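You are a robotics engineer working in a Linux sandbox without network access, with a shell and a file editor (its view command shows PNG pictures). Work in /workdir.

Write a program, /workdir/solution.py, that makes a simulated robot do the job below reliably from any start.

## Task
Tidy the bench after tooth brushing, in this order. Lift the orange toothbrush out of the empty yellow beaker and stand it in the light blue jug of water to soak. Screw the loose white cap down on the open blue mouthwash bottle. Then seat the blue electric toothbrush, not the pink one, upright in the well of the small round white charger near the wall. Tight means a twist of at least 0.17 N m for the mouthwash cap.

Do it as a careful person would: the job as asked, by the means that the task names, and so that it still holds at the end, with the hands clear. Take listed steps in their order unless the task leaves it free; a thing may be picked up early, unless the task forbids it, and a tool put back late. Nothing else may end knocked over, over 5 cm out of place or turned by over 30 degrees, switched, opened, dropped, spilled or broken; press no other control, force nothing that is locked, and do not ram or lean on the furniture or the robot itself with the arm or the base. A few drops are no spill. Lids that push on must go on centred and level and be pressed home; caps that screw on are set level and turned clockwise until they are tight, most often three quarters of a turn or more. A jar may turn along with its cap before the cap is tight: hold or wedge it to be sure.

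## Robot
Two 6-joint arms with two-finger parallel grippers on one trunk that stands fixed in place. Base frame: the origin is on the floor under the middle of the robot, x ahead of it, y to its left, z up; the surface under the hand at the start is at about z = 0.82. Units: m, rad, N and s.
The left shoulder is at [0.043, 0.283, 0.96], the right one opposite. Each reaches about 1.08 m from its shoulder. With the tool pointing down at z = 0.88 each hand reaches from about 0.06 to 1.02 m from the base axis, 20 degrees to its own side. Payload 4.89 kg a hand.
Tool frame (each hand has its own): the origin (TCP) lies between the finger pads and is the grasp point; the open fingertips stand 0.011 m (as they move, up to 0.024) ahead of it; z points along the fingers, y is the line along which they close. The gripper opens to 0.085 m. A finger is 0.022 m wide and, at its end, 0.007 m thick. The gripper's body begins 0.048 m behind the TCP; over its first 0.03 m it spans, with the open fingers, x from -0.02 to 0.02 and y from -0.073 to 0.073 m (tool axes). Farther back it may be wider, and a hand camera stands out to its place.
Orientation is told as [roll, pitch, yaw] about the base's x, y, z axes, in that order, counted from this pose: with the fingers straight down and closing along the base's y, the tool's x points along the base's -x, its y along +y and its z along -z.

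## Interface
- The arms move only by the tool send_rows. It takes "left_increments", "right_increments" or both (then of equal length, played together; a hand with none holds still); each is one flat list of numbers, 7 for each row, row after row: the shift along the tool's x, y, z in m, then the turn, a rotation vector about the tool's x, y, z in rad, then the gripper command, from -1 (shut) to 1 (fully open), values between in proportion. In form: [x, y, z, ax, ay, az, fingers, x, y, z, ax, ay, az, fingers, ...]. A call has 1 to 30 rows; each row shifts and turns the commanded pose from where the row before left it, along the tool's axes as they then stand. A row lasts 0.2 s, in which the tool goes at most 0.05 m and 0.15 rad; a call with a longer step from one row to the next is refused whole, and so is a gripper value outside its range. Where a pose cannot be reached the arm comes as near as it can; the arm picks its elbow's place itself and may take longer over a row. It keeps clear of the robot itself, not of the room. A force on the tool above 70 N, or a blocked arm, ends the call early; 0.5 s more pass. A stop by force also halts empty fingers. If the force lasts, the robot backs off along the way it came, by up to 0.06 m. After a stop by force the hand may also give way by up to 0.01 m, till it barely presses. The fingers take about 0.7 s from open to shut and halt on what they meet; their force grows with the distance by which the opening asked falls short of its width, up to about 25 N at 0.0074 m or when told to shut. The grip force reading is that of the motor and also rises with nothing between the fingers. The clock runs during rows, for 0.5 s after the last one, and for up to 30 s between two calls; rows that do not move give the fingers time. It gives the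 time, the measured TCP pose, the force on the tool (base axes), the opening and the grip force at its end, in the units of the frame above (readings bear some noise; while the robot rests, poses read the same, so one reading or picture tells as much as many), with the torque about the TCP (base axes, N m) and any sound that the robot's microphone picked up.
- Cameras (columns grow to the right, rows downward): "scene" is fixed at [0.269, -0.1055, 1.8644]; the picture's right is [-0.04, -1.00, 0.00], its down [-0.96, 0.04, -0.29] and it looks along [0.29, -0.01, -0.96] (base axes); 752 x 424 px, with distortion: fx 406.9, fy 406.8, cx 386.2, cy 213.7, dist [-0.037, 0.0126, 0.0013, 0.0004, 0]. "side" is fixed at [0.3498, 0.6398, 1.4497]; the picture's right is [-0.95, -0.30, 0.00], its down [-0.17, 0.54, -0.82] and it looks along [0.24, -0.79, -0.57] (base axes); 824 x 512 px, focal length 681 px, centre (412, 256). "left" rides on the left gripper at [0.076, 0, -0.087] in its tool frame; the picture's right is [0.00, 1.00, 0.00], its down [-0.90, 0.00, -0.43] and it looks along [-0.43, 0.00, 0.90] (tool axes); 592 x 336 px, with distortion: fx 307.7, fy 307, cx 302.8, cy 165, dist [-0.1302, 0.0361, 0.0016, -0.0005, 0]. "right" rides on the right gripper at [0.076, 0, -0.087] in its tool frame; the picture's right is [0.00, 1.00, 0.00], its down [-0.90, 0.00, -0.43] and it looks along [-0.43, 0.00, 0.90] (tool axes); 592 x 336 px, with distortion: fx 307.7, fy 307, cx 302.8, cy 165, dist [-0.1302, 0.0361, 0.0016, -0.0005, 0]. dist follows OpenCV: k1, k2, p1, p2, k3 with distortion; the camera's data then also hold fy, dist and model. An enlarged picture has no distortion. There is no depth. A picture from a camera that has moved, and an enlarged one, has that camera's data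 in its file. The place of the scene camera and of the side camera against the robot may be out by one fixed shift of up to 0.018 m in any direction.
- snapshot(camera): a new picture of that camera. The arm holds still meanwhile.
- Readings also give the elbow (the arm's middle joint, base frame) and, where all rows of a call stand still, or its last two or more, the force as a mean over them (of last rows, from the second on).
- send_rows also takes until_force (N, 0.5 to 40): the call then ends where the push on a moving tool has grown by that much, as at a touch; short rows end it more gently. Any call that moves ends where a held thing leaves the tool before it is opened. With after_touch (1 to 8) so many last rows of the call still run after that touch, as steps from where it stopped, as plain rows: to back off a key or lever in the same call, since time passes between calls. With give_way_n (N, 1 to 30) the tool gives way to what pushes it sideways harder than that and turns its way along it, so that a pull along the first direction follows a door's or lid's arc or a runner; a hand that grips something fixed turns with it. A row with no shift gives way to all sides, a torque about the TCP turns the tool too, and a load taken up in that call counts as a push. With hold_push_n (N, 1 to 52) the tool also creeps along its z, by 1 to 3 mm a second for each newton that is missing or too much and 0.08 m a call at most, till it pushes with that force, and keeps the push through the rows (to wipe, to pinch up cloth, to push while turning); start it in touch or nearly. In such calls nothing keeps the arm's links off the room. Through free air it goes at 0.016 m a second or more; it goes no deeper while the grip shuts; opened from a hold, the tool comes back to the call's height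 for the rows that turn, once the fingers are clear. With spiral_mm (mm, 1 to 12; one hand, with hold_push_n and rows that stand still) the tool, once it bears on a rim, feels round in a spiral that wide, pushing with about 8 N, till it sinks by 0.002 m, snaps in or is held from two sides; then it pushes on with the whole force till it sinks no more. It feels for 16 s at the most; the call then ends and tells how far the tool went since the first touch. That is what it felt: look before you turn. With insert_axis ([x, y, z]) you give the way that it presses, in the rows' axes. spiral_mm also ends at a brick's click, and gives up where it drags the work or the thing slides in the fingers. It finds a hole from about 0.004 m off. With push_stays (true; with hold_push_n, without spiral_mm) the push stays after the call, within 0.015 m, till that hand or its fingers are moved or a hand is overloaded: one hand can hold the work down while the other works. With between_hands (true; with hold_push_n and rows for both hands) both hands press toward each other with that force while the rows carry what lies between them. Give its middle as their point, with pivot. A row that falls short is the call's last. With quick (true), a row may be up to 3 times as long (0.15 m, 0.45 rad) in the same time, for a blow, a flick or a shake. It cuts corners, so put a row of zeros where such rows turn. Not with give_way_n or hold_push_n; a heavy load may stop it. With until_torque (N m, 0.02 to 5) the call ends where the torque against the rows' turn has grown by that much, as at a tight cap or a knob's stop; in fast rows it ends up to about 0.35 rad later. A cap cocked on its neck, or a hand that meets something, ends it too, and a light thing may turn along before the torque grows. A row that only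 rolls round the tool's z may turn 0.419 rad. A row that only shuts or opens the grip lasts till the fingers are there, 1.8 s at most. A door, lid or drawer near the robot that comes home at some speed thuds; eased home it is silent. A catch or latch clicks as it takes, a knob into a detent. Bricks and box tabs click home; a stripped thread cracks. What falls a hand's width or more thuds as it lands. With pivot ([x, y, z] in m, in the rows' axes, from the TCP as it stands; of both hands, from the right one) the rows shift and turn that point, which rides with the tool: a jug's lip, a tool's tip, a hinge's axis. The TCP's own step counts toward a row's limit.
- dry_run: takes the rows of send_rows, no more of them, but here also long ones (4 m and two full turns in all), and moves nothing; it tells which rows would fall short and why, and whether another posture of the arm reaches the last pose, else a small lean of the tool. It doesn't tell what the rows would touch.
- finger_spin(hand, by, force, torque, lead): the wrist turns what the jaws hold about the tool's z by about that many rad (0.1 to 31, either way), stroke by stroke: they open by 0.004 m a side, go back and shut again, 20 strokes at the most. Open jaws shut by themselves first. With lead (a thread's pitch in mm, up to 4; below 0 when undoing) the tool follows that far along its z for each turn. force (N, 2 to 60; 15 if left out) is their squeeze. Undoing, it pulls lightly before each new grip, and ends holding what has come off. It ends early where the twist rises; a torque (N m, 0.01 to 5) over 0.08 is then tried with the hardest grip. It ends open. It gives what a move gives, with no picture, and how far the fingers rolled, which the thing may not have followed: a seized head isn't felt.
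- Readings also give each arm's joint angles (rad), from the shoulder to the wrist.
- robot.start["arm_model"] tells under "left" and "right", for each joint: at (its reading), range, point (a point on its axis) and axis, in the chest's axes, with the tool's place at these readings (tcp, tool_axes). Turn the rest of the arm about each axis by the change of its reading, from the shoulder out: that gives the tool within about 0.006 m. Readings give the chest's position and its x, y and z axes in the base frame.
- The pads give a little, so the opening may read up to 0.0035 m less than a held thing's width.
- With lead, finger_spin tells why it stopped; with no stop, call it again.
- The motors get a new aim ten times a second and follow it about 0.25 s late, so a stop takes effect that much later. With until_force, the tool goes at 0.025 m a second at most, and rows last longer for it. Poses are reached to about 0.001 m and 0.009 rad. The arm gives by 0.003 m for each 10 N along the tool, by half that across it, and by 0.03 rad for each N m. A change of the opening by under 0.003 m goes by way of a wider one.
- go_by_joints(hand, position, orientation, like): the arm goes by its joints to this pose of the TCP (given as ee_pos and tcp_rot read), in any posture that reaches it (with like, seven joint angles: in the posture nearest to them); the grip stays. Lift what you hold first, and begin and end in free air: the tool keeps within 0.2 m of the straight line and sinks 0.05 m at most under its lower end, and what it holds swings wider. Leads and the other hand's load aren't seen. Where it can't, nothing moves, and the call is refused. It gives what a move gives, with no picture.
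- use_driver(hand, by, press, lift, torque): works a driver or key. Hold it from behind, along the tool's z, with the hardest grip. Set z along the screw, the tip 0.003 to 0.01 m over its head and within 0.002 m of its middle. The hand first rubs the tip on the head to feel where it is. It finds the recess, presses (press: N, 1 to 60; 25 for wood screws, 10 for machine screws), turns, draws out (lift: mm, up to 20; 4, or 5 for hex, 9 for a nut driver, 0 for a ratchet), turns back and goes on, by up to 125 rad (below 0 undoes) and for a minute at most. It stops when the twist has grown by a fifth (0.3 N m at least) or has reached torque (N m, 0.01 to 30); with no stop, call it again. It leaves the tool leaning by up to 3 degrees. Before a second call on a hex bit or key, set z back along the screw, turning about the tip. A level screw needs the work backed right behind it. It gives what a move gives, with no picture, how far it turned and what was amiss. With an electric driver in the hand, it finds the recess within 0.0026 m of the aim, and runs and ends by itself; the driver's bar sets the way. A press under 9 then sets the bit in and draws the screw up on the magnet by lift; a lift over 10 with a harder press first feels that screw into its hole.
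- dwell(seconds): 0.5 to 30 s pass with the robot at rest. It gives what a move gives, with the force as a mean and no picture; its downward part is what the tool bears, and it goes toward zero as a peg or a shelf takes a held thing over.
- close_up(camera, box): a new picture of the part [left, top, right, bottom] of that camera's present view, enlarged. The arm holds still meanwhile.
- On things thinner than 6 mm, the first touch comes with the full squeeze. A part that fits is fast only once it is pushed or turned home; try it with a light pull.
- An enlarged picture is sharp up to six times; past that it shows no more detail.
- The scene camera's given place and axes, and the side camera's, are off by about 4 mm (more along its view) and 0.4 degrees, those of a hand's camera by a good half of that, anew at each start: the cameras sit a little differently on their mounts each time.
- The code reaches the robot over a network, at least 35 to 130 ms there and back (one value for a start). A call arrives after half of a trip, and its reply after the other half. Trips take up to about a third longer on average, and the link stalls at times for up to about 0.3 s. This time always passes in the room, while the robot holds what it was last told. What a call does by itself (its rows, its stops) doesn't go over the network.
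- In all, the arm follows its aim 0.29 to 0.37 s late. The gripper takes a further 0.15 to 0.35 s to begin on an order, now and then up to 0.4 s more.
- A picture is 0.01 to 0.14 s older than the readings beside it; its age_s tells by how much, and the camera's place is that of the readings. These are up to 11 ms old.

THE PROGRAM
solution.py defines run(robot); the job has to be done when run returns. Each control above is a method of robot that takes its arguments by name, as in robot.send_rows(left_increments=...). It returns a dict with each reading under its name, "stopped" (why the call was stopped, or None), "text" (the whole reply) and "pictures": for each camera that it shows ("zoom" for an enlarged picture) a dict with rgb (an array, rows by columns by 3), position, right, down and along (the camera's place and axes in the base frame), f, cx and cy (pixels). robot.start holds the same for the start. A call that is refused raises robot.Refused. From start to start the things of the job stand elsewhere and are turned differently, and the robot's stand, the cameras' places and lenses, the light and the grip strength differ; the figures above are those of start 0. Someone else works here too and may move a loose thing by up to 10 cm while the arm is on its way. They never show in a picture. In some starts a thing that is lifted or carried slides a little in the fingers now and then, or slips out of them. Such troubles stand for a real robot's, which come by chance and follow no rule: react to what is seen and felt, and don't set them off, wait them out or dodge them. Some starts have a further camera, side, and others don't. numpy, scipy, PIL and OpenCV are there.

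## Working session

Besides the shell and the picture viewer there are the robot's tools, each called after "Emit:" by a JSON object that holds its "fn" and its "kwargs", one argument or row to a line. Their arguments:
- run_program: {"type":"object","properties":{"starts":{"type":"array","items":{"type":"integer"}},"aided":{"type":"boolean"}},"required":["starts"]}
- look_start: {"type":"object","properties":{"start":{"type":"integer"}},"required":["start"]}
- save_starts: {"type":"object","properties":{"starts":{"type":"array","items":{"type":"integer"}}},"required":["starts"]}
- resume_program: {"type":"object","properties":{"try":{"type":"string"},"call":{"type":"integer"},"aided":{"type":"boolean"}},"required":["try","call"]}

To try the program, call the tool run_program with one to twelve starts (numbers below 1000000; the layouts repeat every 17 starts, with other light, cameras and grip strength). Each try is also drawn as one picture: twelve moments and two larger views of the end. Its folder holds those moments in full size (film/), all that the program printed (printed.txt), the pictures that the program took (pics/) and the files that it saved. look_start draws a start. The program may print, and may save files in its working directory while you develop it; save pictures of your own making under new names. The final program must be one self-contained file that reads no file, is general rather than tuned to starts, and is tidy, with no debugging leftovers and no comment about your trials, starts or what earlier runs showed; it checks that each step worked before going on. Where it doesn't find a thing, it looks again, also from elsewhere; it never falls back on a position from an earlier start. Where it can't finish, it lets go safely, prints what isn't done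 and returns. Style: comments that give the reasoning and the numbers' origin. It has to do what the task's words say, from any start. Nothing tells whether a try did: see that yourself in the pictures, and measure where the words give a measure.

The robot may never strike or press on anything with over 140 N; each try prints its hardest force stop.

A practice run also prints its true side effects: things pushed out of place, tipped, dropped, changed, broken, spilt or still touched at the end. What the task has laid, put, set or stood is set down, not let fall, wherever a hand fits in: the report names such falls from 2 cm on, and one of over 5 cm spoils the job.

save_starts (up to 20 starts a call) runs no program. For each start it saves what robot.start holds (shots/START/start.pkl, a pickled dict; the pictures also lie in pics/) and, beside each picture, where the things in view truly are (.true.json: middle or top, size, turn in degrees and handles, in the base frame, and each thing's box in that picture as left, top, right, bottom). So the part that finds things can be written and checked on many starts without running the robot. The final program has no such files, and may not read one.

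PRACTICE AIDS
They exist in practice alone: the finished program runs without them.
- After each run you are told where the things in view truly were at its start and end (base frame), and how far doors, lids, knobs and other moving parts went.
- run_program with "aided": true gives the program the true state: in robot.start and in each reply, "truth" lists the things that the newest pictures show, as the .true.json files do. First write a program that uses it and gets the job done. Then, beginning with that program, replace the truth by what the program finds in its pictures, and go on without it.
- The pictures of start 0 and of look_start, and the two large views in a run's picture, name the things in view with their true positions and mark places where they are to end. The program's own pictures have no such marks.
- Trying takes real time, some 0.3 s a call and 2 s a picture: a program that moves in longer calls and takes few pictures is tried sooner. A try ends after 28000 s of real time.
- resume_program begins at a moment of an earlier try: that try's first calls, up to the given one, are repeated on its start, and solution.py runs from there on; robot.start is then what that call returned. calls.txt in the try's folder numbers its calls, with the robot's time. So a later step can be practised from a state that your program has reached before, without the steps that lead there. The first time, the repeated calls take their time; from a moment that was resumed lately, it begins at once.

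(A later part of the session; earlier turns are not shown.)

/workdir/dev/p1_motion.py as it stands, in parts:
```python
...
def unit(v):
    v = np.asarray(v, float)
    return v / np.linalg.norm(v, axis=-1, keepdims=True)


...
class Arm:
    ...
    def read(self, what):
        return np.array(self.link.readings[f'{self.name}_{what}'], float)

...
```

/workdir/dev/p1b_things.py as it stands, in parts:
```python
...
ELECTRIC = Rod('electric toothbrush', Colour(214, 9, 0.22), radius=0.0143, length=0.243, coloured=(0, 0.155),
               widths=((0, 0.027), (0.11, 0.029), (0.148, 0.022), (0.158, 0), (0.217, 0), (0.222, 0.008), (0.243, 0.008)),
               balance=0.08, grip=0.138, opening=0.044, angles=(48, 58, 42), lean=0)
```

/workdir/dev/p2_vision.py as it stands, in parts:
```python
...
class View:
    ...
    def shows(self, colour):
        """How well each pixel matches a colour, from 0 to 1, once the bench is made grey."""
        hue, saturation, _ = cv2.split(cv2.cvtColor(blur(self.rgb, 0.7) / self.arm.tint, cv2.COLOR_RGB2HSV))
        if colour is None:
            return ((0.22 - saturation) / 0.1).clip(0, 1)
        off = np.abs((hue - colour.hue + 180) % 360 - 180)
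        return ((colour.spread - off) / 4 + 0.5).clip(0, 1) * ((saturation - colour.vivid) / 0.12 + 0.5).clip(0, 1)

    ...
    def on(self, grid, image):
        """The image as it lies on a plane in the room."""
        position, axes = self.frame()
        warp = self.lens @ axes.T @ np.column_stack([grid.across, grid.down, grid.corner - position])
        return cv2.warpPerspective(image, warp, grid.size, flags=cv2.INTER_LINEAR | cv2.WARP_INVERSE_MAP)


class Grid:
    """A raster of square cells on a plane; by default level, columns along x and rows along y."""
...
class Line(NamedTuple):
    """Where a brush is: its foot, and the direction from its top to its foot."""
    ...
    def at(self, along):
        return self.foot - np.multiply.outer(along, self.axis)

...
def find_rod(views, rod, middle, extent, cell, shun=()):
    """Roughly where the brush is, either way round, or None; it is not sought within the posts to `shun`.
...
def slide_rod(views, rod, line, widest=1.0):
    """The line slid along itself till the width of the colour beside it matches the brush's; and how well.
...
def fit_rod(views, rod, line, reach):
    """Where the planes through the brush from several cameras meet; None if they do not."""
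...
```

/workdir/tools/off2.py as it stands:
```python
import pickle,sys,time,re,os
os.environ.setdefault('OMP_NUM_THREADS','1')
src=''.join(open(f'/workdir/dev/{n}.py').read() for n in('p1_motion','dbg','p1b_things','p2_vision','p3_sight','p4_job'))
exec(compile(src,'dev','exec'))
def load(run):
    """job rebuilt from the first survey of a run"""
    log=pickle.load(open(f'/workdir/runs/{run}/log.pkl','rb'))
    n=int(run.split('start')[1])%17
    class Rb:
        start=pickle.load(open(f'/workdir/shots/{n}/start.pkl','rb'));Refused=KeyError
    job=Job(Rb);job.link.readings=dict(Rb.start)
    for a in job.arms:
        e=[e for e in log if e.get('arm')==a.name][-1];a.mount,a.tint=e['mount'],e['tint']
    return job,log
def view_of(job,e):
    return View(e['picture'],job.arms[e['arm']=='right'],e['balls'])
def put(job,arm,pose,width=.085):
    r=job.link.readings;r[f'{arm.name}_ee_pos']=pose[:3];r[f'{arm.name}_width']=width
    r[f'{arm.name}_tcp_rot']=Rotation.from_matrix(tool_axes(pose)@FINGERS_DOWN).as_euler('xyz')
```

Emit:
{"fn": "run_program", "kwargs": {
  "starts": [17,21,27,19,24,30],
  "aided": true
}}

```text
start 17: the program ran to its end; ended at 1157 s after 888 calls; force stops 0; side effects: ebrush1 tipped; picture: runs/022_start17/film.png
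truly, at the start (base frame, m): toothbrush middle [0.45, -0.072, 0.918], turned -90.0 degrees; mouthwash bottle middle [0.536, 0.096, 0.874], turned -167.0 degrees; electric toothbrush middle [0.72, 0.2, 0.941], turned -90.0 degrees; toothbrush charger well top [0.823, 0.167, 0.834], turned -73.0 degrees; mouthwash cap middle [0.605, 0.22, 0.982], turned -90.0 degrees; hand soap pump middle [0.604, 0.1, 0.975], slid to -0.0 (shut 0.0, open 0.012); mouthwash bottle middle [0.605, 0.22, 0.904], turned -90.0 degrees; nail polish cap middle [0.6, -0.05, 0.858], turned -90.0 degrees; beaker middle [0.45, -0.07, 0.865], turned -90.0 degrees; wax pot middle [0.64, -0.222, 0.864], turned -110.0 degrees; toothbrush key middle [0.703, 0.2, 0.92], slid to -0.0 (shut 0.0, open 0.003); toothbrush key middle [0.703, 0.135, 0.92], slid to -0.0 (shut 0.0, open 0.003); nail polish bottle middle [0.6, -0.05, 0.837], turned -90.0 degrees; hand soap bottle middle [0.615, 0.1, 0.886], turned -90.0 degrees; makeup sponge middle [0.605, -0.35, 0.834]; water jug middle [0.439, -0.427, 0.895], turned -67.0 degrees
truly, at the end (base frame, m): toothbrush middle [0.438, -0.406, 0.909], turned -146.0 degrees; mouthwash bottle middle [0.534, 0.097, 0.874], turned -169.0 degrees; electric toothbrush middle [0.666, 0.074, 0.835], turned -21.0 degrees; toothbrush charger well top [0.823, 0.167, 0.834], turned -73.0 degrees; water jug middle [0.439, -0.427, 0.895], turned -67.0 degrees; towel tongs middle [0.572, -0.605, 0.828], turned -90.0 degrees; folded glasses middle [0.6, 0.57, 0.841], turned -85.0 degrees; lipstick cap middle [0.59, -0.42, 0.871], turned -90.0 degrees; sprung arm of the tongs middle [0.598, -0.62, 0.828], turned to 12.0 degrees (shut 0.0, open 12.0)
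truly, parts that move: hand soap pump slides from 0 (shut) to 12 (open) mm: -0 at the start, -0 to -0 on the way, -0 at the end; toothbrush key slides from 0 (shut) to 3 (open) mm: -0 at the start, -0 to -0 on the way, -0 at the end; wax warmer dial turns from 0 (shut) to 180 (open) degrees: 0 at the start, 0 to 0 on the way, 0 at the end; sprung arm of the tongs turns from 0 (shut) to 12 (open) degrees: 12 at the start, 12 to 12 on the way, 12 at the end; nail lamp key slides from 0 (shut) to 3 (open) mm: -0 at the start, -0 to -0 on the way, -0 at the end; makeup mirror head turns from 0 (shut) to 35 (open) degrees: -0 at the start, -0 to -0 on the way, -0 at the end; straightener arm turns from -9 (shut) to 0 (open) degrees: -9 at the start, -9 to -9 on the way, -9 at the end; steamer nozzle turns from 0 (shut) to 45 (open) degrees: -0 at the start, -0 to -0 on the way, -0 at the end
DROPS {'orange toothbrush': 1, 'electric toothbrush': 1}
  SLID orange toothbrush [-127.3  -67.6  108. ] t 173.9 w 0.0 ([0.519, -0.068, 0.827], -94.0, 0)
DROPPED orange toothbrush [ 0.4523 -0.0328  1.0012  1.5288 -0.654 ]
Trouble in standing the orange toothbrush in the jug: the right arm did not arrive: the held thing left the to
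  SLID orange toothbrush [-91.1  -0.3 120.6] t 176.7 w 0.0 ([0.519, -0.068, 0.827], -94.0, 0)
  SLID orange toothbrush [ 235.8   68.5 -258.2] t 336.3 w 0.0121 ([0.519, -0.069, 0.828], -94.0, 0)
DONE soak_brush 408.1 95
  SLID bottle [ 4.5 -0.6  2.2] t 584.8 w 0.0431 ([0.534, 0.097, 0.874], -168.0, 0)
DONE cap_bottle 596.4 125
  SLID electric toothbrush [ 34.4 -38.  248.3] t 660.7 w 0.0 ([0.666, 0.074, 0.835], -21.0, 90)
DROPPED electric toothbrush [ 0.7241  0.2346  1.051  -1.6983  0.833 ]
Trouble in seating the electric toothbrush in its charger: the left arm did not arrive: the held thing left th
  SLID electric toothbrush [104.1   2.7  95.4] t 663.3 w 0.0 ([0.666, 0.074, 0.835], -21.0, 90)
Trouble in seating the electric toothbrush in its charger: there is no room to grip the electric toothbrush.
Trouble in seating the electric toothbrush in its charger: there is no room to grip the electric toothbrush.
Trouble in seating the electric toothbrush in its charger: there is no room to grip the electric toothbrush.
Not done: seating the electric toothbrush in its charger.

start 21: the program ran to its end; ended at 1144 s after 985 calls; force stops 0; side effects: none; picture: runs/022_start21/film.png
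truly, at the start (base frame, m): toothbrush middle [0.5, -0.122, 0.918], turned -90.0 degrees; mouthwash bottle middle [0.511, 0.353, 0.874], turned -131.0 degrees; electric toothbrush middle [0.77, 0.15, 0.941], turned -90.0 degrees; toothbrush charger well top [0.859, 0.125, 0.834], turned -67.0 degrees; mouthwash cap middle [0.655, 0.17, 0.982], turned -90.0 degrees; beaker middle [0.5, -0.12, 0.865], turned -90.0 degrees; nail polish cap middle [0.65, -0.1, 0.858], turned -90.0 degrees; hand soap pump middle [0.654, 0.05, 0.975], slid to -0.0 (shut 0.0, open 0.012); mouthwash bottle middle [0.655, 0.17, 0.904], turned -90.0 degrees; nail polish bottle middle [0.65, -0.1, 0.837], turned -90.0 degrees; wax pot middle [0.69, -0.272, 0.864], turned -110.0 degrees; hand soap bottle middle [0.665, 0.05, 0.886], turned -90.0 degrees; toothbrush key middle [0.753, 0.15, 0.92], slid to -0.0 (shut 0.0, open 0.003); gel nail tip middle [0.74, -0.083, 0.849], turned -90.0 degrees; mouthwash cap middle [0.47, 0.03, 0.829], turned -90.0 degrees; gel nail tip middle [0.74, -0.064, 0.849], turned -90.0 degrees
truly, at the end (base frame, m): toothbrush middle [0.433, -0.422, 0.914], turned -131.0 degrees; mouthwash bottle middle [0.511, 0.352, 0.874], turned -127.0 degrees; electric toothbrush middle [0.859, 0.126, 0.955], turned -47.0 degrees; toothbrush charger well top [0.859, 0.125, 0.834], turned -67.0 degrees; water jug middle [0.422, -0.459, 0.895], turned -55.0 degrees; mouthwash cap middle [0.511, 0.352, 0.923], turned 10.0 degrees
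truly, parts that move: hand soap pump slides from 0 (shut) to 12 (open) mm: -0 at the start, -0 to -0 on the way, -0 at the end; toothbrush key slides from 0 (shut) to 3 (open) mm: -0 at the start, -0 to -0 on the way, -0 at the end; nail lamp key slides from 0 (shut) to 3 (open) mm: -0 at the start, -0 to -0 on the way, -0 at the end; makeup mirror head turns from 0 (shut) to 35 (open) degrees: -0 at the start, -0 to -0 on the way, -0 at the end; wax warmer dial turns from 0 (shut) to 180 (open) degrees: 0 at the start, 0 to 0 on the way, 0 at the end; straightener arm turns from -9 (shut) to 0 (open) degrees: -9 at the start, -9 to -9 on the way, -9 at the end; steamer nozzle turns from 0 (shut) to 45 (open) degrees: -0 at the start, -0 to -0 on the way, -0 at the end; steamer switch turns from -9 (shut) to 9 (open) degrees: -9 at the start, -9 to -9 on the way, -9 at the end
DROPS {'orange toothbrush': 1, 'electric toothbrush': 3}
  SLID orange toothbrush [-83.5  14.4  69.7] t 169.2 w 0.0 ([0.487, -0.11, 0.91], -88.0, 177)
DROPPED orange toothbrush [ 0.5007 -0.0498  1.0196  1.576  -0.775 ]
Trouble in standing the orange toothbrush in the jug: the right arm did not arrive: the held thing left the to
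  SLID orange toothbrush [-107.3   -0.6  105.7] t 171.9 w 0.0 ([0.487, -0.11, 0.91], -88.0, 177)
  SLID orange toothbrush [ 184.   -13.9 -168.9] t 330.8 w 0.0116 ([0.487, -0.111, 0.91], -87.0, 177)
DONE soak_brush 391.1 101
DONE cap_bottle 568.5 109
  SLID electric toothbrush [73.  -0.7 66.4] t 649.6 w 0.0001 ([0.859, 0.126, 0.956], -47.0, 0)
DROPPED electric toothbrush [ 0.8572  0.1299  1.0982 -1.1524  0.827 ]
Trouble in seating the electric toothbrush in its charger: the left arm did not arrive: the held thing left th
  SLID electric toothbrush [9.4 0.  9. ] t 650.9 w 0.0001 ([0.859, 0.126, 0.955], -47.0, 0)
Could not rise: the left arm did not arrive: stopped in row 3 (left hand): the held thing left the tool; the c
Trouble in seating the electric toothbrush in its charger: the charger is not to be seen.
Trouble in seating the electric toothbrush in its charger: the charger is not to be seen.
Trouble in seating the electric toothbrush in its charger: the charger is not to be seen.
Not done: seating the electric toothbrush in its charger.

start 27: the program ran to its end; ended at 790 s after 561 calls; force stops 0; side effects: none; picture: runs/022_start27/film.png
truly, at the start (base frame, m): toothbrush middle [0.45, -0.072, 0.918], turned -90.0 degrees; mouthwash bottle middle [0.35, 0.037, 0.874], turned 12.0 degrees; electric toothbrush middle [0.72, 0.2, 0.941], turned -90.0 degrees; toothbrush charger well top [0.812, 0.176, 0.834], turned -119.0 degrees; mouthwash cap middle [0.605, 0.22, 0.982], turned -90.0 degrees; mouthwash bottle middle [0.605, 0.22, 0.904], turned -90.0 degrees; toothbrush key middle [0.703, 0.2, 0.92], slid to -0.0 (shut 0.0, open 0.003); hand soap pump middle [0.604, 0.1, 0.975], slid to -0.0 (shut 0.0, open 0.012); toothbrush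 key middle [0.703, 0.135, 0.92], slid to -0.0 (shut 0.0, open 0.003); electric toothbrush middle [0.72, 0.135, 0.941], turned -90.0 degrees; hand soap bottle middle [0.615, 0.1, 0.886], turned -90.0 degrees; water jug middle [0.428, -0.408, 0.895], turned 3.0 degrees; steamer switch middle [0.781, 0.31, 0.836], turned to -9.0 degrees (shut -9.0, open 9.0); steamer nozzle middle [0.911, 0.305, 1.056], turned to -0.0 degrees (shut 0.0, open 45.0); lipstick cap middle [0.59, -0.42, 0.871], turned -90.0 degrees; wax pot middle [0.64, -0.222, 0.864], turned -110.0 degrees
truly, at the end (base frame, m): toothbrush middle [0.402, -0.433, 0.913], turned 76.0 degrees; mouthwash bottle middle [0.351, 0.037, 0.874], turned 12.0 degrees; electric toothbrush middle [0.811, 0.176, 0.955], turned -53.0 degrees; toothbrush charger well top [0.812, 0.176, 0.834], turned -119.0 degrees; water jug middle [0.428, -0.408, 0.895], turned 3.0 degrees; towel tongs middle [0.572, -0.605, 0.828], turned -90.0 degrees; folded glasses middle [0.6, 0.57, 0.841], turned -85.0 degrees; lipstick cap middle [0.59, -0.42, 0.871], turned -90.0 degrees; sprung arm of the tongs middle [0.598, -0.62, 0.828], turned to 12.0 degrees (shut 0.0, open 12.0)
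truly, parts that move: toothbrush key slides from 0 (shut) to 3 (open) mm: -0 at the start, -0 to -0 on the way, -0 at the end; hand soap pump slides from 0 (shut) to 12 (open) mm: -0 at the start, -0 to -0 on the way, -0 at the end; steamer switch turns from -9 (shut) to 9 (open) degrees: -9 at the start, -9 to -9 on the way, -9 at the end; steamer nozzle turns from 0 (shut) to 45 (open) degrees: -0 at the start, -0 to -0 on the way, -0 at the end; wax warmer dial turns from 0 (shut) to 180 (open) degrees: 0 at the start, 0 to 0 on the way, 0 at the end; sprung arm of the tongs turns from 0 (shut) to 12 (open) degrees: 12 at the start, 12 to 12 on the way, 12 at the end; sun cream flip lid turns from 0 (shut) to 150 (open) degrees: -0 at the start, -0 to -0 on the way, -0 at the end; nail lamp key slides from 0 (shut) to 3 (open) mm: -0 at the start, -0 to -0 on the way, -0 at the end
DROPS {'orange toothbrush': 1, 'electric toothbrush': 4}
  SLID orange toothbrush [-116.3  119.2  119.1] t 167.5 w 0.0 ([0.331, -0.079, 0.826], -84.0, 90)
DROPPED orange toothbrush [ 0.4514 -0.0311  1.0007  1.534  -0.66  ]
Trouble in standing the orange toothbrush in the jug: the right arm did not arrive: the held thing left the to
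  SLID orange toothbrush [-88.7   0.1 119.7] t 170.2 w 0.0 ([0.331, -0.079, 0.826], -84.0, 90)
  SLID orange toothbrush [ 176.8 -122.  -271.7] t 324.9 w 0.0079 ([0.33, -0.079, 0.826], -85.0, 90)
DONE soak_brush 462.2 105
DONE cap_bottle 608.0 113
  SLID electric toothbrush [25.2 -0.4 20.5] t 714.5 w 0.0095 ([0.81, 0.177, 0.956], -53.0, 0)
DROPPED electric toothbrush [ 0.8081  0.1809  1.0105 -1.0485  0.845 ]
DONE dock_brush 775.2 129
The bench is tidy.

start 19: the program ran to its end; ended at 1416 s after 1071 calls; force stops 0; side effects: ebrush1 tipped; picture: runs/022_start19/film.png
truly, at the start (base frame, m): toothbrush middle [0.5, -0.022, 0.918], turned -90.0 degrees; mouthwash bottle middle [0.594, 0.359, 0.874], turned 55.0 degrees; electric toothbrush middle [0.77, 0.25, 0.941], turned -90.0 degrees; toothbrush charger well top [0.899, 0.222, 0.834], turned -71.0 degrees; mouthwash cap middle [0.655, 0.27, 0.982], turned -90.0 degrees; water jug middle [0.382, -0.09, 0.895], turned 109.0 degrees; beaker middle [0.5, -0.02, 0.865], turned -90.0 degrees; mouthwash bottle middle [0.655, 0.27, 0.904], turned -90.0 degrees; hand soap pump middle [0.654, 0.15, 0.975], slid to -0.0 (shut 0.0, open 0.012); nail polish cap middle [0.65, 0.0, 0.858], turned -90.0 degrees; folded glasses middle [0.65, 0.62, 0.841], turned -85.0 degrees; toothbrush key middle [0.753, 0.25, 0.92], slid to -0.0 (shut 0.0, open 0.003); nail polish bottle middle [0.65, 0.0, 0.837], turned -90.0 degrees; mouthwash cap middle [0.47, 0.13, 0.829], turned -90.0 degrees; wax pot middle [0.69, -0.172, 0.864], turned -110.0 degrees; comb middle [0.765, 0.51, 0.822], turned -82.0 degrees
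truly, at the end (base frame, m): toothbrush middle [0.393, -0.101, 0.909], turned -136.0 degrees; jug top [0.387, -0.105, 0.824], turned 109.0 degrees; mouthwash bottle middle [0.596, 0.356, 0.874], turned 54.0 degrees; electric toothbrush middle [0.982, 0.199, 0.853], turned 40.0 degrees; toothbrush charger well top [0.895, 0.258, 0.834], turned -85.0 degrees; mouthwash cap middle [0.596, 0.356, 0.923], turned 7.0 degrees
truly, parts that move: hand soap pump slides from 0 (shut) to 12 (open) mm: -0 at the start, -0 to -0 on the way, -0 at the end; toothbrush key slides from 0 (shut) to 3 (open) mm: -0 at the start, -0 to -0 on the way, -0 at the end; sun cream flip lid turns from 0 (shut) to 150 (open) degrees: -0 at the start, -0 to -0 on the way, -0 at the end; baby oil flip cap turns from 0 (shut) to 150 (open) degrees: -0 at the start, -0 to -0 on the way, -0 at the end; nail lamp key slides from 0 (shut) to 3 (open) mm: -0 at the start, -0 to -0 on the way, -0 at the end; makeup mirror head turns from 0 (shut) to 35 (open) degrees: -0 at the start, -0 to -0 on the way, -0 at the end; straightener arm turns from -9 (shut) to 0 (open) degrees: -9 at the start, -9 to -9 on the way, -9 at the end; sprung arm of the tongs turns from 0 (shut) to 12 (open) degrees: 12 at the start, 12 to 12 on the way, 12 at the end
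DROPS {'orange toothbrush': 1, 'electric toothbrush': 3}
  SLID orange toothbrush [-63.    7.1  64.2] t 173.4 w 0.0 ([0.492, -0.021, 0.918], -90.0, 0)
DROPPED orange toothbrush [ 0.4993  0.0487  1.0107  1.5745 -0.773 ]
Trouble in standing the orange toothbrush in the jug: the right arm did not arrive: the held thing left the to
  SLID orange toothbrush [-83.3  -0.1  85.3] t 176.0 w 0.0 ([0.492, -0.021, 0.918], -90.0, 0)
  SLID orange toothbrush [ 146.6   -7.4 -149.5] t 341.1 w 0.0121 ([0.491, -0.021, 0.918], -89.0, 0)
DONE soak_brush 414.5 97
  SLID bottle [-5.   0.4  3.9] t 595.3 w 0.0433 ([0.596, 0.356, 0.874], 54.0, 0)
  SLID bottle [ 5.8 -0.2 -2.2] t 601.5 w 0.0431 ([0.596, 0.356, 0.874], 54.0, 0)
DONE cap_bottle 605.2 106
  SLID electric toothbrush [76.9 -1.9 65.5] t 684.5 w 0.0114 ([0.79, 0.286, 0.942], -96.0, 2)
DROPPED electric toothbrush [ 0.7924  0.2896  1.0665 -1.5867  0.839 ]
Trouble in seating the electric toothbrush in its charger: the left arm did not arrive: the held thing left th
  SLID electric toothbrush [  9.1   4.8 -11.3] t 686.2 w 0.0114 ([0.779, 0.268, 0.942], -106.0, 9)
  SLID electric toothbrush [-18.6   2.2 -24.4] t 687.6 w 0.0114 ([0.777, 0.268, 0.941], -106.0, 13)
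  SLID electric toothbrush [-5.6 -5.1 -6.2] t 689.2 w 0.0071 ([0.772, 0.271, 0.943], -101.0, 17)
  SLID electric toothbrush [-4.1 -0.1 -4.9] t 907.6 w 0.0289 ([0.899, 0.223, 0.955], -72.0, 180)
  SLID electric toothbrush [-4.4  0.3 -4.6] t 908.7 w 0.0289 ([0.9, 0.222, 0.955], -71.0, 180)
  SLID electric toothbrush [-6.5  0.5 -2.8] t 909.9 w 0.0289 ([0.902, 0.222, 0.958], -70.0, 180)
  SLID electric toothbrush [-13.3  -1.4 -10.2] t 954.1 w 0.0285 ([0.9, 0.222, 0.955], -70.0, 179)
  SLID electric toothbrush [-10.7   0.1 -10.3] t 995.6 w 0.0283 ([0.899, 0.222, 0.955], -70.0, 180)
  SLID electric toothbrush [-5.  -0.2 -3.6] t 996.8 w 0.0283 ([0.901, 0.222, 0.957], -70.0, 180)
  SLID electric toothbrush [-7.2 -0.  -6.8] t 1041.8 w 0.0283 ([0.898, 0.223, 0.955], -84.0, 180)
  SLID electric toothbrush [-5.   0.3 -4.2] t 1042.9 w 0.0283 ([0.899, 0.223, 0.958], -84.0, 179)
Trouble in seating the electric toothbrush in its charger: the electric toothbrush would not go into the charg
Trouble in seating the electric toothbrush in its charger: there is no room to grip the electric toothbrush.
Trouble in seating the electric toothbrush in its charger: there is no room to grip the electric toothbrush.
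Not done: seating the electric toothbrush in its charger.

start 24: the program ran to its end; ended at 917 s after 648 calls; force stops 0; side effects: none; picture: runs/022_start24/film.png
truly, at the start (base frame, m): toothbrush middle [0.5, -0.072, 0.918], turned -90.0 degrees; mouthwash bottle middle [0.574, 0.277, 0.874], turned 30.0 degrees; electric toothbrush middle [0.77, 0.2, 0.941], turned -90.0 degrees; toothbrush charger well top [1.026, 0.136, 0.834], turned 101.0 degrees; mouthwash cap middle [0.655, 0.22, 0.982], turned -90.0 degrees; hand soap pump middle [0.654, 0.1, 0.975], slid to -0.0 (shut 0.0, open 0.012); mouthwash bottle middle [0.655, 0.22, 0.904], turned -90.0 degrees; beaker middle [0.5, -0.07, 0.865], turned -90.0 degrees; nail polish cap middle [0.65, -0.05, 0.858], turned -90.0 degrees; toothbrush key middle [0.753, 0.2, 0.92], slid to -0.0 (shut 0.0, open 0.003); nail polish bottle middle [0.65, -0.05, 0.837], turned -90.0 degrees; hand soap bottle middle [0.665, 0.1, 0.886], turned -90.0 degrees; wax pot middle [0.69, -0.222, 0.864], turned -110.0 degrees; toothbrush key middle [0.753, 0.135, 0.92], slid to -0.0 (shut 0.0, open 0.003); mouthwash cap middle [0.47, 0.08, 0.829], turned -90.0 degrees; gel nail tip middle [0.74, -0.033, 0.849], turned -90.0 degrees
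truly, at the end (base frame, m): toothbrush middle [0.486, -0.454, 0.909], turned -148.0 degrees; mouthwash bottle middle [0.574, 0.275, 0.874], turned 30.0 degrees; electric toothbrush middle [1.004, 0.142, 0.955], turned -17.0 degrees; toothbrush charger well top [1.005, 0.142, 0.834], turned 93.0 degrees; water jug middle [0.467, -0.452, 0.895], turned 149.0 degrees
truly, parts that move: hand soap pump slides from 0 (shut) to 12 (open) mm: -0 at the start, -0 to -0 on the way, -0 at the end; toothbrush key slides from 0 (shut) to 3 (open) mm: -0 at the start, -0 to -0 on the way, -0 at the end; sun cream flip lid turns from 0 (shut) to 150 (open) degrees: -0 at the start, -0 to -0 on the way, -0 at the end; hand cream flip lid turns from 0 (shut) to 150 (open) degrees: -0 at the start, -0 to -0 on the way, -0 at the end; baby oil flip cap turns from 0 (shut) to 150 (open) degrees: -0 at the start, -0 to -0 on the way, -0 at the end; nail lamp key slides from 0 (shut) to 3 (open) mm: -0 at the start, -0 to -0 on the way, -0 at the end; makeup mirror head turns from 0 (shut) to 35 (open) degrees: -0 at the start, -0 to -0 on the way, -0 at the end; wax warmer dial turns from 0 (shut) to 180 (open) degrees: 0 at the start, 0 to 0 on the way, 0 at the end
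DROPS {'orange toothbrush': 0, 'electric toothbrush': 4}
DROPPED orange toothbrush [ 0.4999 -0.001   0.9804  1.573  -0.771 ]
Trouble in standing the orange toothbrush in the jug: the right arm did not arrive: the held thing left the to
  SLID orange toothbrush [-103.3    0.2  107.6] t 177.9 w 0.0002 ([0.5, -0.072, 0.918], -90.0, 0)
  SLID orange toothbrush [ 145.    -0.2 -150.8] t 343.6 w 0.012 ([0.5, -0.072, 0.918], -90.0, 0)
DONE soak_brush 401.4 94
DONE cap_bottle 569.8 100
  SLID electric toothbrush [58.3 -0.8 51.8] t 653.8 w 0.0118 ([1.026, 0.136, 0.956], -20.0, 0)
DROPPED electric toothbrush [ 1.0212  0.1378  1.0575 -0.269   0.83  ]
Trouble in seating the electric toothbrush in its charger: the left arm did not arrive: the held thing left th
  SLID electric toothbrush [ 4.9 -1.8 -6.1] t 664.4 w 0.0118 ([0.77, 0.207, 0.942], -95.0, 3)
Could not put it back: the left arm did not arrive: it fell short.
Could not draw back: the left arm did not arrive: it fell short.
DONE dock_brush 900.8 166
The bench is tidy.

start 30: the program ran to its end; ended at 1243 s after 1065 calls; force stops 0; side effects: brush dock was pushed out of place; picture: runs/022_start30/film.png
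truly, at the start (base frame, m): toothbrush middle [0.45, -0.072, 0.918], turned -90.0 degrees; mouthwash bottle middle [0.528, 0.195, 0.874], turned 159.0 degrees; electric toothbrush middle [0.72, 0.2, 0.941], turned -90.0 degrees; toothbrush charger well top [0.819, 0.171, 0.834], turned -163.0 degrees; mouthwash cap middle [0.605, 0.22, 0.982], turned -90.0 degrees; nail polish cap middle [0.6, -0.05, 0.858], turned -90.0 degrees; beaker middle [0.45, -0.07, 0.865], turned -90.0 degrees; hand soap pump middle [0.604, 0.1, 0.975], slid to -0.0 (shut 0.0, open 0.012); nail polish bottle middle [0.6, -0.05, 0.837], turned -90.0 degrees; wax pot middle [0.64, -0.222, 0.864], turned -110.0 degrees; mouthwash bottle middle [0.605, 0.22, 0.904], turned -90.0 degrees; gel nail tip middle [0.69, -0.033, 0.849], turned -90.0 degrees; toothbrush key middle [0.703, 0.2, 0.92], slid to -0.0 (shut 0.0, open 0.003); gel nail tip middle [0.69, -0.014, 0.849], turned -90.0 degrees; gel nail tip middle [0.69, 0.005, 0.849], turned -90.0 degrees; UV start key middle [0.792, 0.455, 0.865], slid to -0.0 (shut 0.0, open 0.003)
truly, at the end (base frame, m): toothbrush middle [0.406, -0.328, 0.913], turned -93.0 degrees; mouthwash bottle middle [0.526, 0.195, 0.874], turned 158.0 degrees; electric toothbrush middle [0.75, 0.174, 0.95], turned -129.0 degrees; toothbrush charger well top [0.783, 0.201, 0.834], turned -120.0 degrees; water jug middle [0.393, -0.359, 0.895], turned -141.0 degrees; towel tongs middle [0.572, -0.605, 0.828], turned -90.0 degrees; folded glasses middle [0.6, 0.57, 0.841], turned -85.0 degrees; lipstick cap middle [0.59, -0.42, 0.871], turned -90.0 degrees; sprung arm of the tongs middle [0.598, -0.62, 0.828], turned to 12.0 degrees (shut 0.0, open 12.0)
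truly, parts that move: hand soap pump slides from 0 (shut) to 12 (open) mm: -0 at the start, -0 to -0 on the way, -0 at the end; toothbrush key slides from 0 (shut) to 3 (open) mm: -0 at the start, -0 to -0 on the way, -0 at the end; UV start key slides from 0 (shut) to 3 (open) mm: -0 at the start, -0 to -0 on the way, -0 at the end; sprung arm of the tongs turns from 0 (shut) to 12 (open) degrees: 12 at the start, 12 to 12 on the way, 12 at the end; sun cream flip lid turns from 0 (shut) to 150 (open) degrees: -0 at the start, -0 to -0 on the way, -0 at the end; baby oil flip cap turns from 0 (shut) to 150 (open) degrees: -0 at the start, -0 to -0 on the way, -0 at the end; hand cream flip lid turns from 0 (shut) to 150 (open) degrees: -0 at the start, -0 to -0 on the way, -0 at the end; nail lamp key slides from 0 (shut) to 3 (open) mm: -0 at the start, -0 to -0 on the way, -0 at the end
DROPS {'orange toothbrush': 1, 'electric toothbrush': 4}
  SLID orange toothbrush [-133.6   93.8   87.1] t 168.6 w 0.0001 ([0.349, -0.029, 0.825], -92.0, 177)
DROPPED orange toothbrush [ 0.4464 -0.0115  0.9854  1.4527 -0.728 ]
Trouble in standing the orange toothbrush in the jug: the right arm did not arrive: the held thing left the to
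  SLID orange toothbrush [-98.9  -0.7 111.8] t 171.3 w 0.0001 ([0.349, -0.029, 0.825], -92.0, 177)
  SLID orange toothbrush [ 246.3  -94.  -221. ] t 322.1 w 0.0124 ([0.349, -0.029, 0.825], -92.0, 177)
DONE soak_brush 394.1 94
DONE cap_bottle 579.9 106
  SLID electric toothbrush [56.7 -1.7 53.4] t 674.0 w 0.0117 ([0.819, 0.171, 0.956], -64.0, 1)
DROPPED electric toothbrush [ 0.8162  0.1781  1.0544 -1.0983  0.833 ]
Trouble in seating the electric toothbrush in its charger: the left arm did not arrive: the held thing left th
  SLID electric toothbrush [-12.7  12.   12.3] t 677.1 w 0.0123 ([0.736, 0.224, 0.967], -93.0, 12)
  SLID electric toothbrush [10.4  3.9 -9.7] t 678.5 w 0.0135 ([0.735, 0.197, 0.964], -116.0, 9)
  SLID electric toothbrush [-33.2  23.9  -9.5] t 679.9 w 0.0 ([0.75, 0.174, 0.95], -129.0, 25)
Could not put it back: the left arm did not arrive: stopped in row 3 (left hand): the held thing left the tool
Trouble in seating the electric toothbrush in its charger: the charger is not to be seen.
Trouble in seating the electric toothbrush in its charger: the charger is not to be seen.
Trouble in seating the electric toothbrush in its charger: the charger is not to be seen.
Not done: seating the electric toothbrush in its charger.
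```

View /workdir/runs/022_start17/film.png

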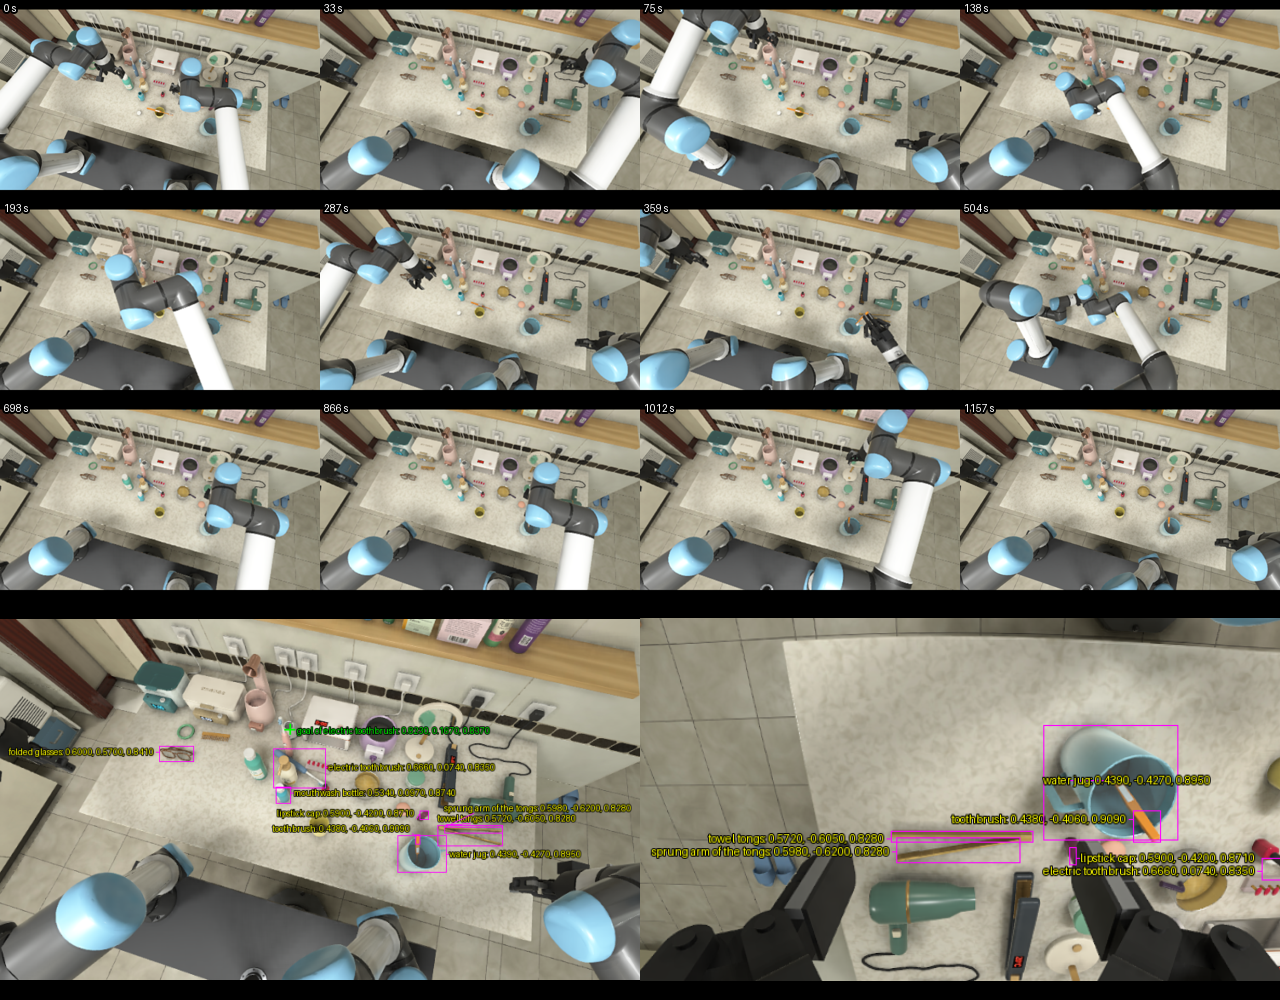

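```bash
cd /workdir; grep -n "DROPPED elec" -A200 runs/022_start19/dbg.txt | grep -v "travel to\|  fit \|mid_plane" | cut -c1-230 | head -70; echo; grep -n "DROPPED elec" -A200 runs/022_start17/dbg.txt | grep -v "travel to\|  fit \|mid_plane" | cut -c1-230 | head -30
```

```text
268:DROPPED electric toothbrush [ 0.7924  0.2896  1.0665 -1.5867  0.839 ]
269-Trouble in seating the electric toothbrush in its charger: the left arm did not arrive: the held thing left the tool.
271-  SLID electric toothbrush [  9.1   4.8 -11.3] t 686.2 w 0.0114 ([0.779, 0.268, 0.942], -106.0, 9)
272-  SLID electric toothbrush [-18.6   2.2 -24.4] t 687.6 w 0.0114 ([0.777, 0.268, 0.941], -106.0, 13)
273-   stopped: stopped in row 5 (left hand): the force on the tool changed by as much as was asked; the commanded pose now lies on the row's line, as far along as th
274-  SLID electric toothbrush [-5.6 -5.1 -6.2] t 689.2 w 0.0071 ([0.772, 0.271, 0.943], -101.0, 17)
309-   rod electric toothbrush 1486 [[0.7244, 0.1815, 0.8449], [0.7632, 0.2956, 0.842]] len 0.121 std [0.0299 0.0156 0.0055] skew 0.007
310-  survey bottle [([0.596, 0.355, 0.932], 0.89)] ([0.596, 0.356, 0.874], 54.0, 0)
311-  survey cap [] ([0.596, 0.356, 0.923], 7.0, 0)
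312-  survey jug [([0.386, -0.102, 0.97], 0.73)] ([0.387, -0.105, 0.824], 109.0, None)
313-  survey charger [([0.899, 0.222, 0.86], 0.94)] ([0.899, 0.222, 0.834], -71.0, None)
314-  survey orange toothbrush [] ([0.393, -0.101, 0.909], -136.0, 63)
315-  survey electric toothbrush [([0.744, 0.239, 0.843], None)] ([0.729, 0.181, 0.835], -17.0, 90)
316-  wall 1.0978369722474328
320-   rod electric toothbrush 3211 [[0.7262, 0.1775, 0.8407], [0.7618, 0.2859, 0.835]] len 0.114 std [0.0298 0.0113 0.006 ] skew 0.005
324-     fit_rod rank 2 of 3 miss 0.5
328-     fit_rod rank 2 of 3 miss 0.6
329-  rod electric toothbrush [0.7218 0.1576 0.8353 0.7567 0.274  0.8369 0.7916 0.3903 0.8386] ([0.729, 0.181, 0.835], -17.0, 90)
330-  seated inf 89.2 ([0.729, 0.181, 0.835], -17.0, 90)
335-  disc charger left [0.8993 0.2215 0.863 ] miss 0.0 ([0.899, 0.222, 0.834], -71.0, None)
336-    grip 0.008 [ 73. -41.] 0.012 stand 0.035
337-    grip 0.013 [ 73. -41.] 0.01 stand 0.035
338-    grip 0.008 [ 73. -31.] 0.013 stand 0.031
339-    grip 0.013 [ 73. -31.] 0.013 stand 0.031
340-    grip 0.008 [ 73. -47.] 0.008 stand 0.035
341-    grip 0.013 [ 73. -47.] 0.007 stand 0.035
344-  stays electric toothbrush [ 0.0009 -0.0009] [-0.0014 -0.0048 -0.0001] ([0.729, 0.181, 0.835], -17.0, 90)
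345-   stopped: stopped in row 6 (left hand): the force on the tool changed by as much as was asked; the commanded pose now lies on the row's line, as far along as th
349-  stays charger [0.8981 0.2215 0.863 ] [0.8993 0.2215 0.863 ] ([0.899, 0.222, 0.834], -71.0, None)
353-     fit_rod rank 2 of 2 miss 0.0
354-  held electric toothbrush foot moved [ 0.322  -1.7801 -3.0009] turned 0.7 mid [0.9017 0.2196 1.0499] ([0.901, 0.221, 0.955], -73.0, 179)
356-  SLID electric toothbrush [-4.1 -0.1 -4.9] t 907.6 w 0.0289 ([0.899, 0.223, 0.955], -72.0, 180)
357-  SLID electric toothbrush [-4.4  0.3 -4.6] t 908.7 w 0.0289 ([0.9, 0.222, 0.955], -71.0, 180)
358-   stopped: stopped in row 3 (left hand): the force on the tool changed by as much as was asked; the commanded pose now lies on the row's line, as far along as th
359-  SLID electric toothbrush [-6.5  0.5 -2.8] t 909.9 w 0.0289 ([0.902, 0.222, 0.958], -70.0, 180)
360-  short by 0.07424656345547886 [-0.9  0.3 -1.1] 0.0289
363-  stays charger [0.8987 0.2217 0.863 ] [0.8993 0.2215 0.863 ] ([0.899, 0.222, 0.834], -71.0, None)
367-     fit_rod rank 2 of 2 miss 0.0
368-  held electric toothbrush foot moved [ 0.9601 -0.2574 19.0011] turned -0.2 mid [0.9016 0.2207 1.0741] ([0.902, 0.221, 0.981], -70.0, 180)
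373-  stays charger [0.8993 0.2217 0.863 ] [0.8993 0.2215 0.863 ] ([0.899, 0.222, 0.834], -71.0, None)
377-     fit_rod rank 2 of 2 miss 0.0
378-  held electric toothbrush foot moved [-0.813  -1.0804 -0.0092] turned 0.7 mid [0.8997 0.2204 1.0546] ([0.899, 0.221, 0.961], -70.0, 180)
380-  SLID electric toothbrush [-13.3  -1.4 -10.2] t 954.1 w 0.0285 ([0.9, 0.222, 0.955], -70.0, 179)
381-   stopped: stopped in row 2 (left hand): the force on the tool changed by as much as was asked; the commanded pose now lies on the row's line, as far along as th
382-  short by 0.07173084743608393 [-0.4 -0.1  0.3] 0.0285
385-  stays charger [0.8988 0.2212 0.863 ] [0.8993 0.2215 0.863 ] ([0.899, 0.222, 0.834], -71.0, None)
389-     fit_rod rank 2 of 2 miss 0.0
390-  held electric toothbrush foot moved [ 1.3089 -1.2451 13.9919] turned -1.0 mid [0.9008 0.2224 1.0684] ([0.901, 0.222, 0.98], -70.0, 179)
395-  stays charger [0.899  0.2217 0.863 ] [0.8993 0.2215 0.863 ] ([0.899, 0.222, 0.834], -71.0, None)
399-     fit_rod rank 2 of 2 miss 0.0
400-  held electric toothbrush foot moved [-0.2657 -0.8468  3.0012] turned -0.5 mid [0.8992 0.2226 1.0583] ([0.899, 0.222, 0.967], -70.0, 179)
402-  SLID electric toothbrush [-10.7   0.1 -10.3] t 995.6 w 0.0283 ([0.899, 0.222, 0.955], -70.0, 180)
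403-   stopped: stopped in row 3 (left hand): the force on the tool changed by as much as was asked; the commanded pose now lies on the row's line, as far along as th
404-  SLID electric toothbrush [-5.  -0.2 -3.6] t 996.8 w 0.0283 ([0.901, 0.222, 0.957], -70.0, 180)
405-  short by 0.07161009139068342 [-0.1 -0.3 -2.2] 0.0283
408-  stays charger [0.899  0.2212 0.863 ] [0.8993 0.2215 0.863 ] ([0.899, 0.222, 0.834], -71.0, None)
412-     fit_rod rank 2 of 2 miss 0.0
413-  held electric toothbrush foot moved [ 0.1537 -0.2977 16.0056] turned 0.2 mid [0.9008 0.2223 1.0717] ([0.9, 0.222, 0.982], -70.0, 180)
418-  stays charger [0.8984 0.2216 0.863 ] [0.8993 0.2215 0.863 ] ([0.899, 0.222, 0.834], -71.0, None)
422-     fit_rod rank 2 of 2 miss 0.0
423-  held electric toothbrush foot moved [ 0.5549 -0.1117  0.9982] turned 0.2 mid [0.9017 0.2219 1.0556] ([0.9, 0.222, 0.965], -81.0, 180)
425-  SLID electric toothbrush [-7.2 -0.  -6.8] t 1041.8 w 0.0283 ([0.898, 0.223, 0.955], -84.0, 180)
426-   stopped: stopped in row 3 (left hand): the force on the tool changed by as much as was asked; the commanded pose now lies on the row's line, as far along as th
427-  SLID electric toothbrush [-5.   0.3 -4.2] t 1042.9 w 0.0283 ([0.899, 0.223, 0.958], -84.0, 179)
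428-  short by 0.07360404822899935 [-0.4  0.2 -1.4] 0.0283
431-  stays charger [0.8979 0.2215 0.863 ] [0.8993 0.2215 0.863 ] ([0.899, 0.222, 0.834], -71.0, None)
435-     fit_rod rank 2 of 2 miss 0.0
436-  held electric toothbrush foot moved [ 0.1492 -0.0026 16.9993] turned 0.2 mid [0.8999 0.2223 1.0721] ([0.899, 0.223, 0.981], -84.0, 180)
438-Trouble in seating the electric toothbrush in its charger: the electric toothbrush would not go into the charger.
440-   stopped: stopped in row 24 (left hand): the force on the tool changed by as much as was asked; the commanded pose now lies on the row's line, as far along as t

260:DROPPED electric toothbrush [ 0.7241  0.2346  1.051  -1.6983  0.833 ]
261-Trouble in seating the electric toothbrush in its charger: the left arm did not arrive: the held thing left the tool.
262-  SLID electric toothbrush [104.1   2.7  95.4] t 663.3 w 0.0 ([0.666, 0.074, 0.835], -21.0, 90)
297-   rod electric toothbrush 739 [[0.6848, 0.1189, 0.8456], [0.7081, 0.1886, 0.837]] len 0.074 std [0.0177 0.0137 0.0057] skew -0.017
298-  survey bottle [([0.534, 0.097, 0.932], 0.9)] ([0.534, 0.097, 0.874], -169.0, 0)
299-  survey cap [] ([0.534, 0.097, 0.923], 7.0, 0)
300-  survey jug [([0.427, -0.416, 0.97], 0.68)] ([0.433, -0.412, 0.824], -67.0, None)
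301-  survey charger [([0.824, 0.167, 0.86], 0.88), ([1.014, -0.392, 0.86], 0.62), ([1.018, -0.346, 0.86], 0.58)] ([0.823, 0.167, 0.834], -73.0, None)
302-  survey orange toothbrush [] ([0.438, -0.406, 0.909], -146.0, 63)
303-  survey electric toothbrush [([0.696, 0.154, 0.841], None)] ([0.666, 0.074, 0.835], -21.0, 90)
304-  wall 1.0474233962521633
308-   rod electric toothbrush 1932 [[0.685, 0.1164, 0.8346], [0.7091, 0.1906, 0.8366]] len 0.078 std [0.02   0.0095 0.0063] skew -0.007
312-     fit_rod rank 2 of 3 miss 0.7
316-     fit_rod rank 2 of 3 miss 5.5
318-   rod electric toothbrush 4049 [[0.6667, 0.0732, 0.8459], [0.7099, 0.1909, 0.8363]] len 0.126 std [0.0326 0.0133 0.006 ] skew -0.006
322-     fit_rod rank 2 of 3 miss 1.1
326-     fit_rod rank 2 of 3 miss 0.8
327-  rod electric toothbrush [ 0.7105  0.1902  0.8352  0.6665  0.077   0.8403  0.6226 -0.0361  0.8454] ([0.666, 0.074, 0.835], -21.0, 90)
328-  seated inf 87.6 ([0.666, 0.074, 0.835], -21.0, 90)
333-  disc charger left [0.8238 0.167  0.8629] miss 0.22 ([0.823, 0.167, 0.834], -73.0, None)
334-    grip 0.008 [-111.  -40.] -0.012 stand 0.034
335-    grip 0.013 [-111.  -40.] -0.009 stand 0.034
336-    grip 0.008 [-111.  -30.] -0.012 stand 0.036
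337-    grip 0.013 [-111.  -30.] -0.012 stand 0.037
338-    grip 0.008 [-111.  -46.] -0.015 stand 0.034
339-    grip 0.013 [-111.  -46.] -0.015 stand 0.034
340-Trouble in seating the electric toothbrush in its charger: there is no room to grip the electric toothbrush.
375-   rod electric toothbrush 950 [[0.6585, 0.0449, 0.8393], [0.7087, 0.1884, 0.8401]] len 0.152 std [0.0464 0.0131 0.0054] skew -0.049
376-  survey bottle [([0.534, 0.097, 0.932], 0.9)] ([0.534, 0.097, 0.874], -169.0, 0)
377-  survey cap [] ([0.534, 0.097, 0.923], 7.0, 0)
```

```bash
cd /workdir; cat > /tmp/e2.py <<'EOF'
exec(open('/workdir/tools/off2.py').read())
run=sys.argv[1]
job,log=load(run)
es=[e for e in log if 'picture' in e and e['by'][-1]=='rod' and 'dock_brush' in e['by']]
print([(e['t'],e['by']) for e in es])
ims=[]
for k in range(3,len(es)-2,3):
    vs=[view_of(job,e) for e in es[k:k+3]]
    t=es[k+2]['truth']['electric toothbrush'];print(t['centre'],t.get('yaw'),t.get('tilt'))
    rod=ELECTRIC
    line=find_rod(vs,rod,np.array(t['centre']),0.16,0.003)
    line=line and fit_rod(vs,rod,line,.025)
    if line is None: continue
    ways=[line,Line(line.at(sum(rod.coloured)),-line.axis)]
    for w in ways:
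        l,g=slide_rod(vs,rod,w);print(l.at(rod.length/2),g,[round(slide_rod([v],rod,w)[1],4) for v in vs])
    if not ims:
      for v in vs:
        mid=line.at(.08);across=unit(np.cross(line.axis,unit(mid-v.position)))
        g=Grid(mid,(.2,.035),.0005,-line.axis,across)
        ims+= [v.on(g,v.rgb),np.dstack([v.on(g,v.shows(rod.colour.paled)*v.clear)*255]*3)]
cv2.imwrite('/workdir/m.png',np.vstack(ims)[...,::-1].clip(0,255).astype(np.uint8))
EOF
python3 /tmp/e2.py 022_start19 | grep -v "mid_plane\|  rod"
```

```text
[(614.4, ['run', 'run_', 'dock_brush', 'rod']), (622.5, ['run', 'run_', 'dock_brush', 'rod']), (627.4, ['run', 'run_', 'dock_brush', 'rod']), (821.8, ['run', 'run_', 'dock_brush', 'rod']), (828.7, ['run', 'run_', 'dock_brush', 'rod']), (833.5, ['run', 'run_', 'dock_brush', 'rod']), (1197.6, ['run', 'run_', 'dock_brush', 'rod']), (1203.2, ['run', 'run_', 'dock_brush', 'rod']), (1215.7, ['run', 'run_', 'dock_brush', 'rod']), (1229.9, ['run', 'run_', 'dock_brush', 'rod']), (1357.5, ['run', 'run_', 'dock_brush', 'rod']), (1363.1, ['run', 'run_', 'dock_brush', 'rod']), (1375.0, ['run', 'run_', 'dock_brush', 'rod']), (1388.0, ['run', 'run_', 'dock_brush', 'rod'])]
[0.729, 0.181, 0.835] -17.0 90
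     fit_rod rank 2 of 3 miss 0.5
[0.7289 0.1818 0.8359] 0.1395884877580725 [np.float64(0.062), np.float64(0.0499), np.float64(0.0279)]
[0.7566 0.2737 0.837 ] 0.14644936497444355 [np.float64(0.0878), np.float64(0.0418), np.float64(0.0173)]
[0.982, 0.199, 0.853] 40.0 81
     fit_rod rank 2 of 3 miss 1.8
[1.06   0.1546 0.8424] 0.12456776639151684 [np.float64(0.0114), np.float64(0.0083), np.float64(0.1061)]
[0.9822 0.1979 0.8559] 0.14691210778069883 [np.float64(0.0125), np.float64(0.0132), np.float64(0.1227)]
[0.982, 0.199, 0.853] 40.0 81
     fit_rod rank 2 of 3 miss 0.4
[1.0596 0.1544 0.8417] 0.05408480922614822 [np.float64(0.0391), np.float64(0.0102), np.float64(0.0089)]
[0.9811 0.1983 0.8554] 0.0770780093325161 [np.float64(0.0553), np.float64(0.0105), np.float64(0.0141)]
```

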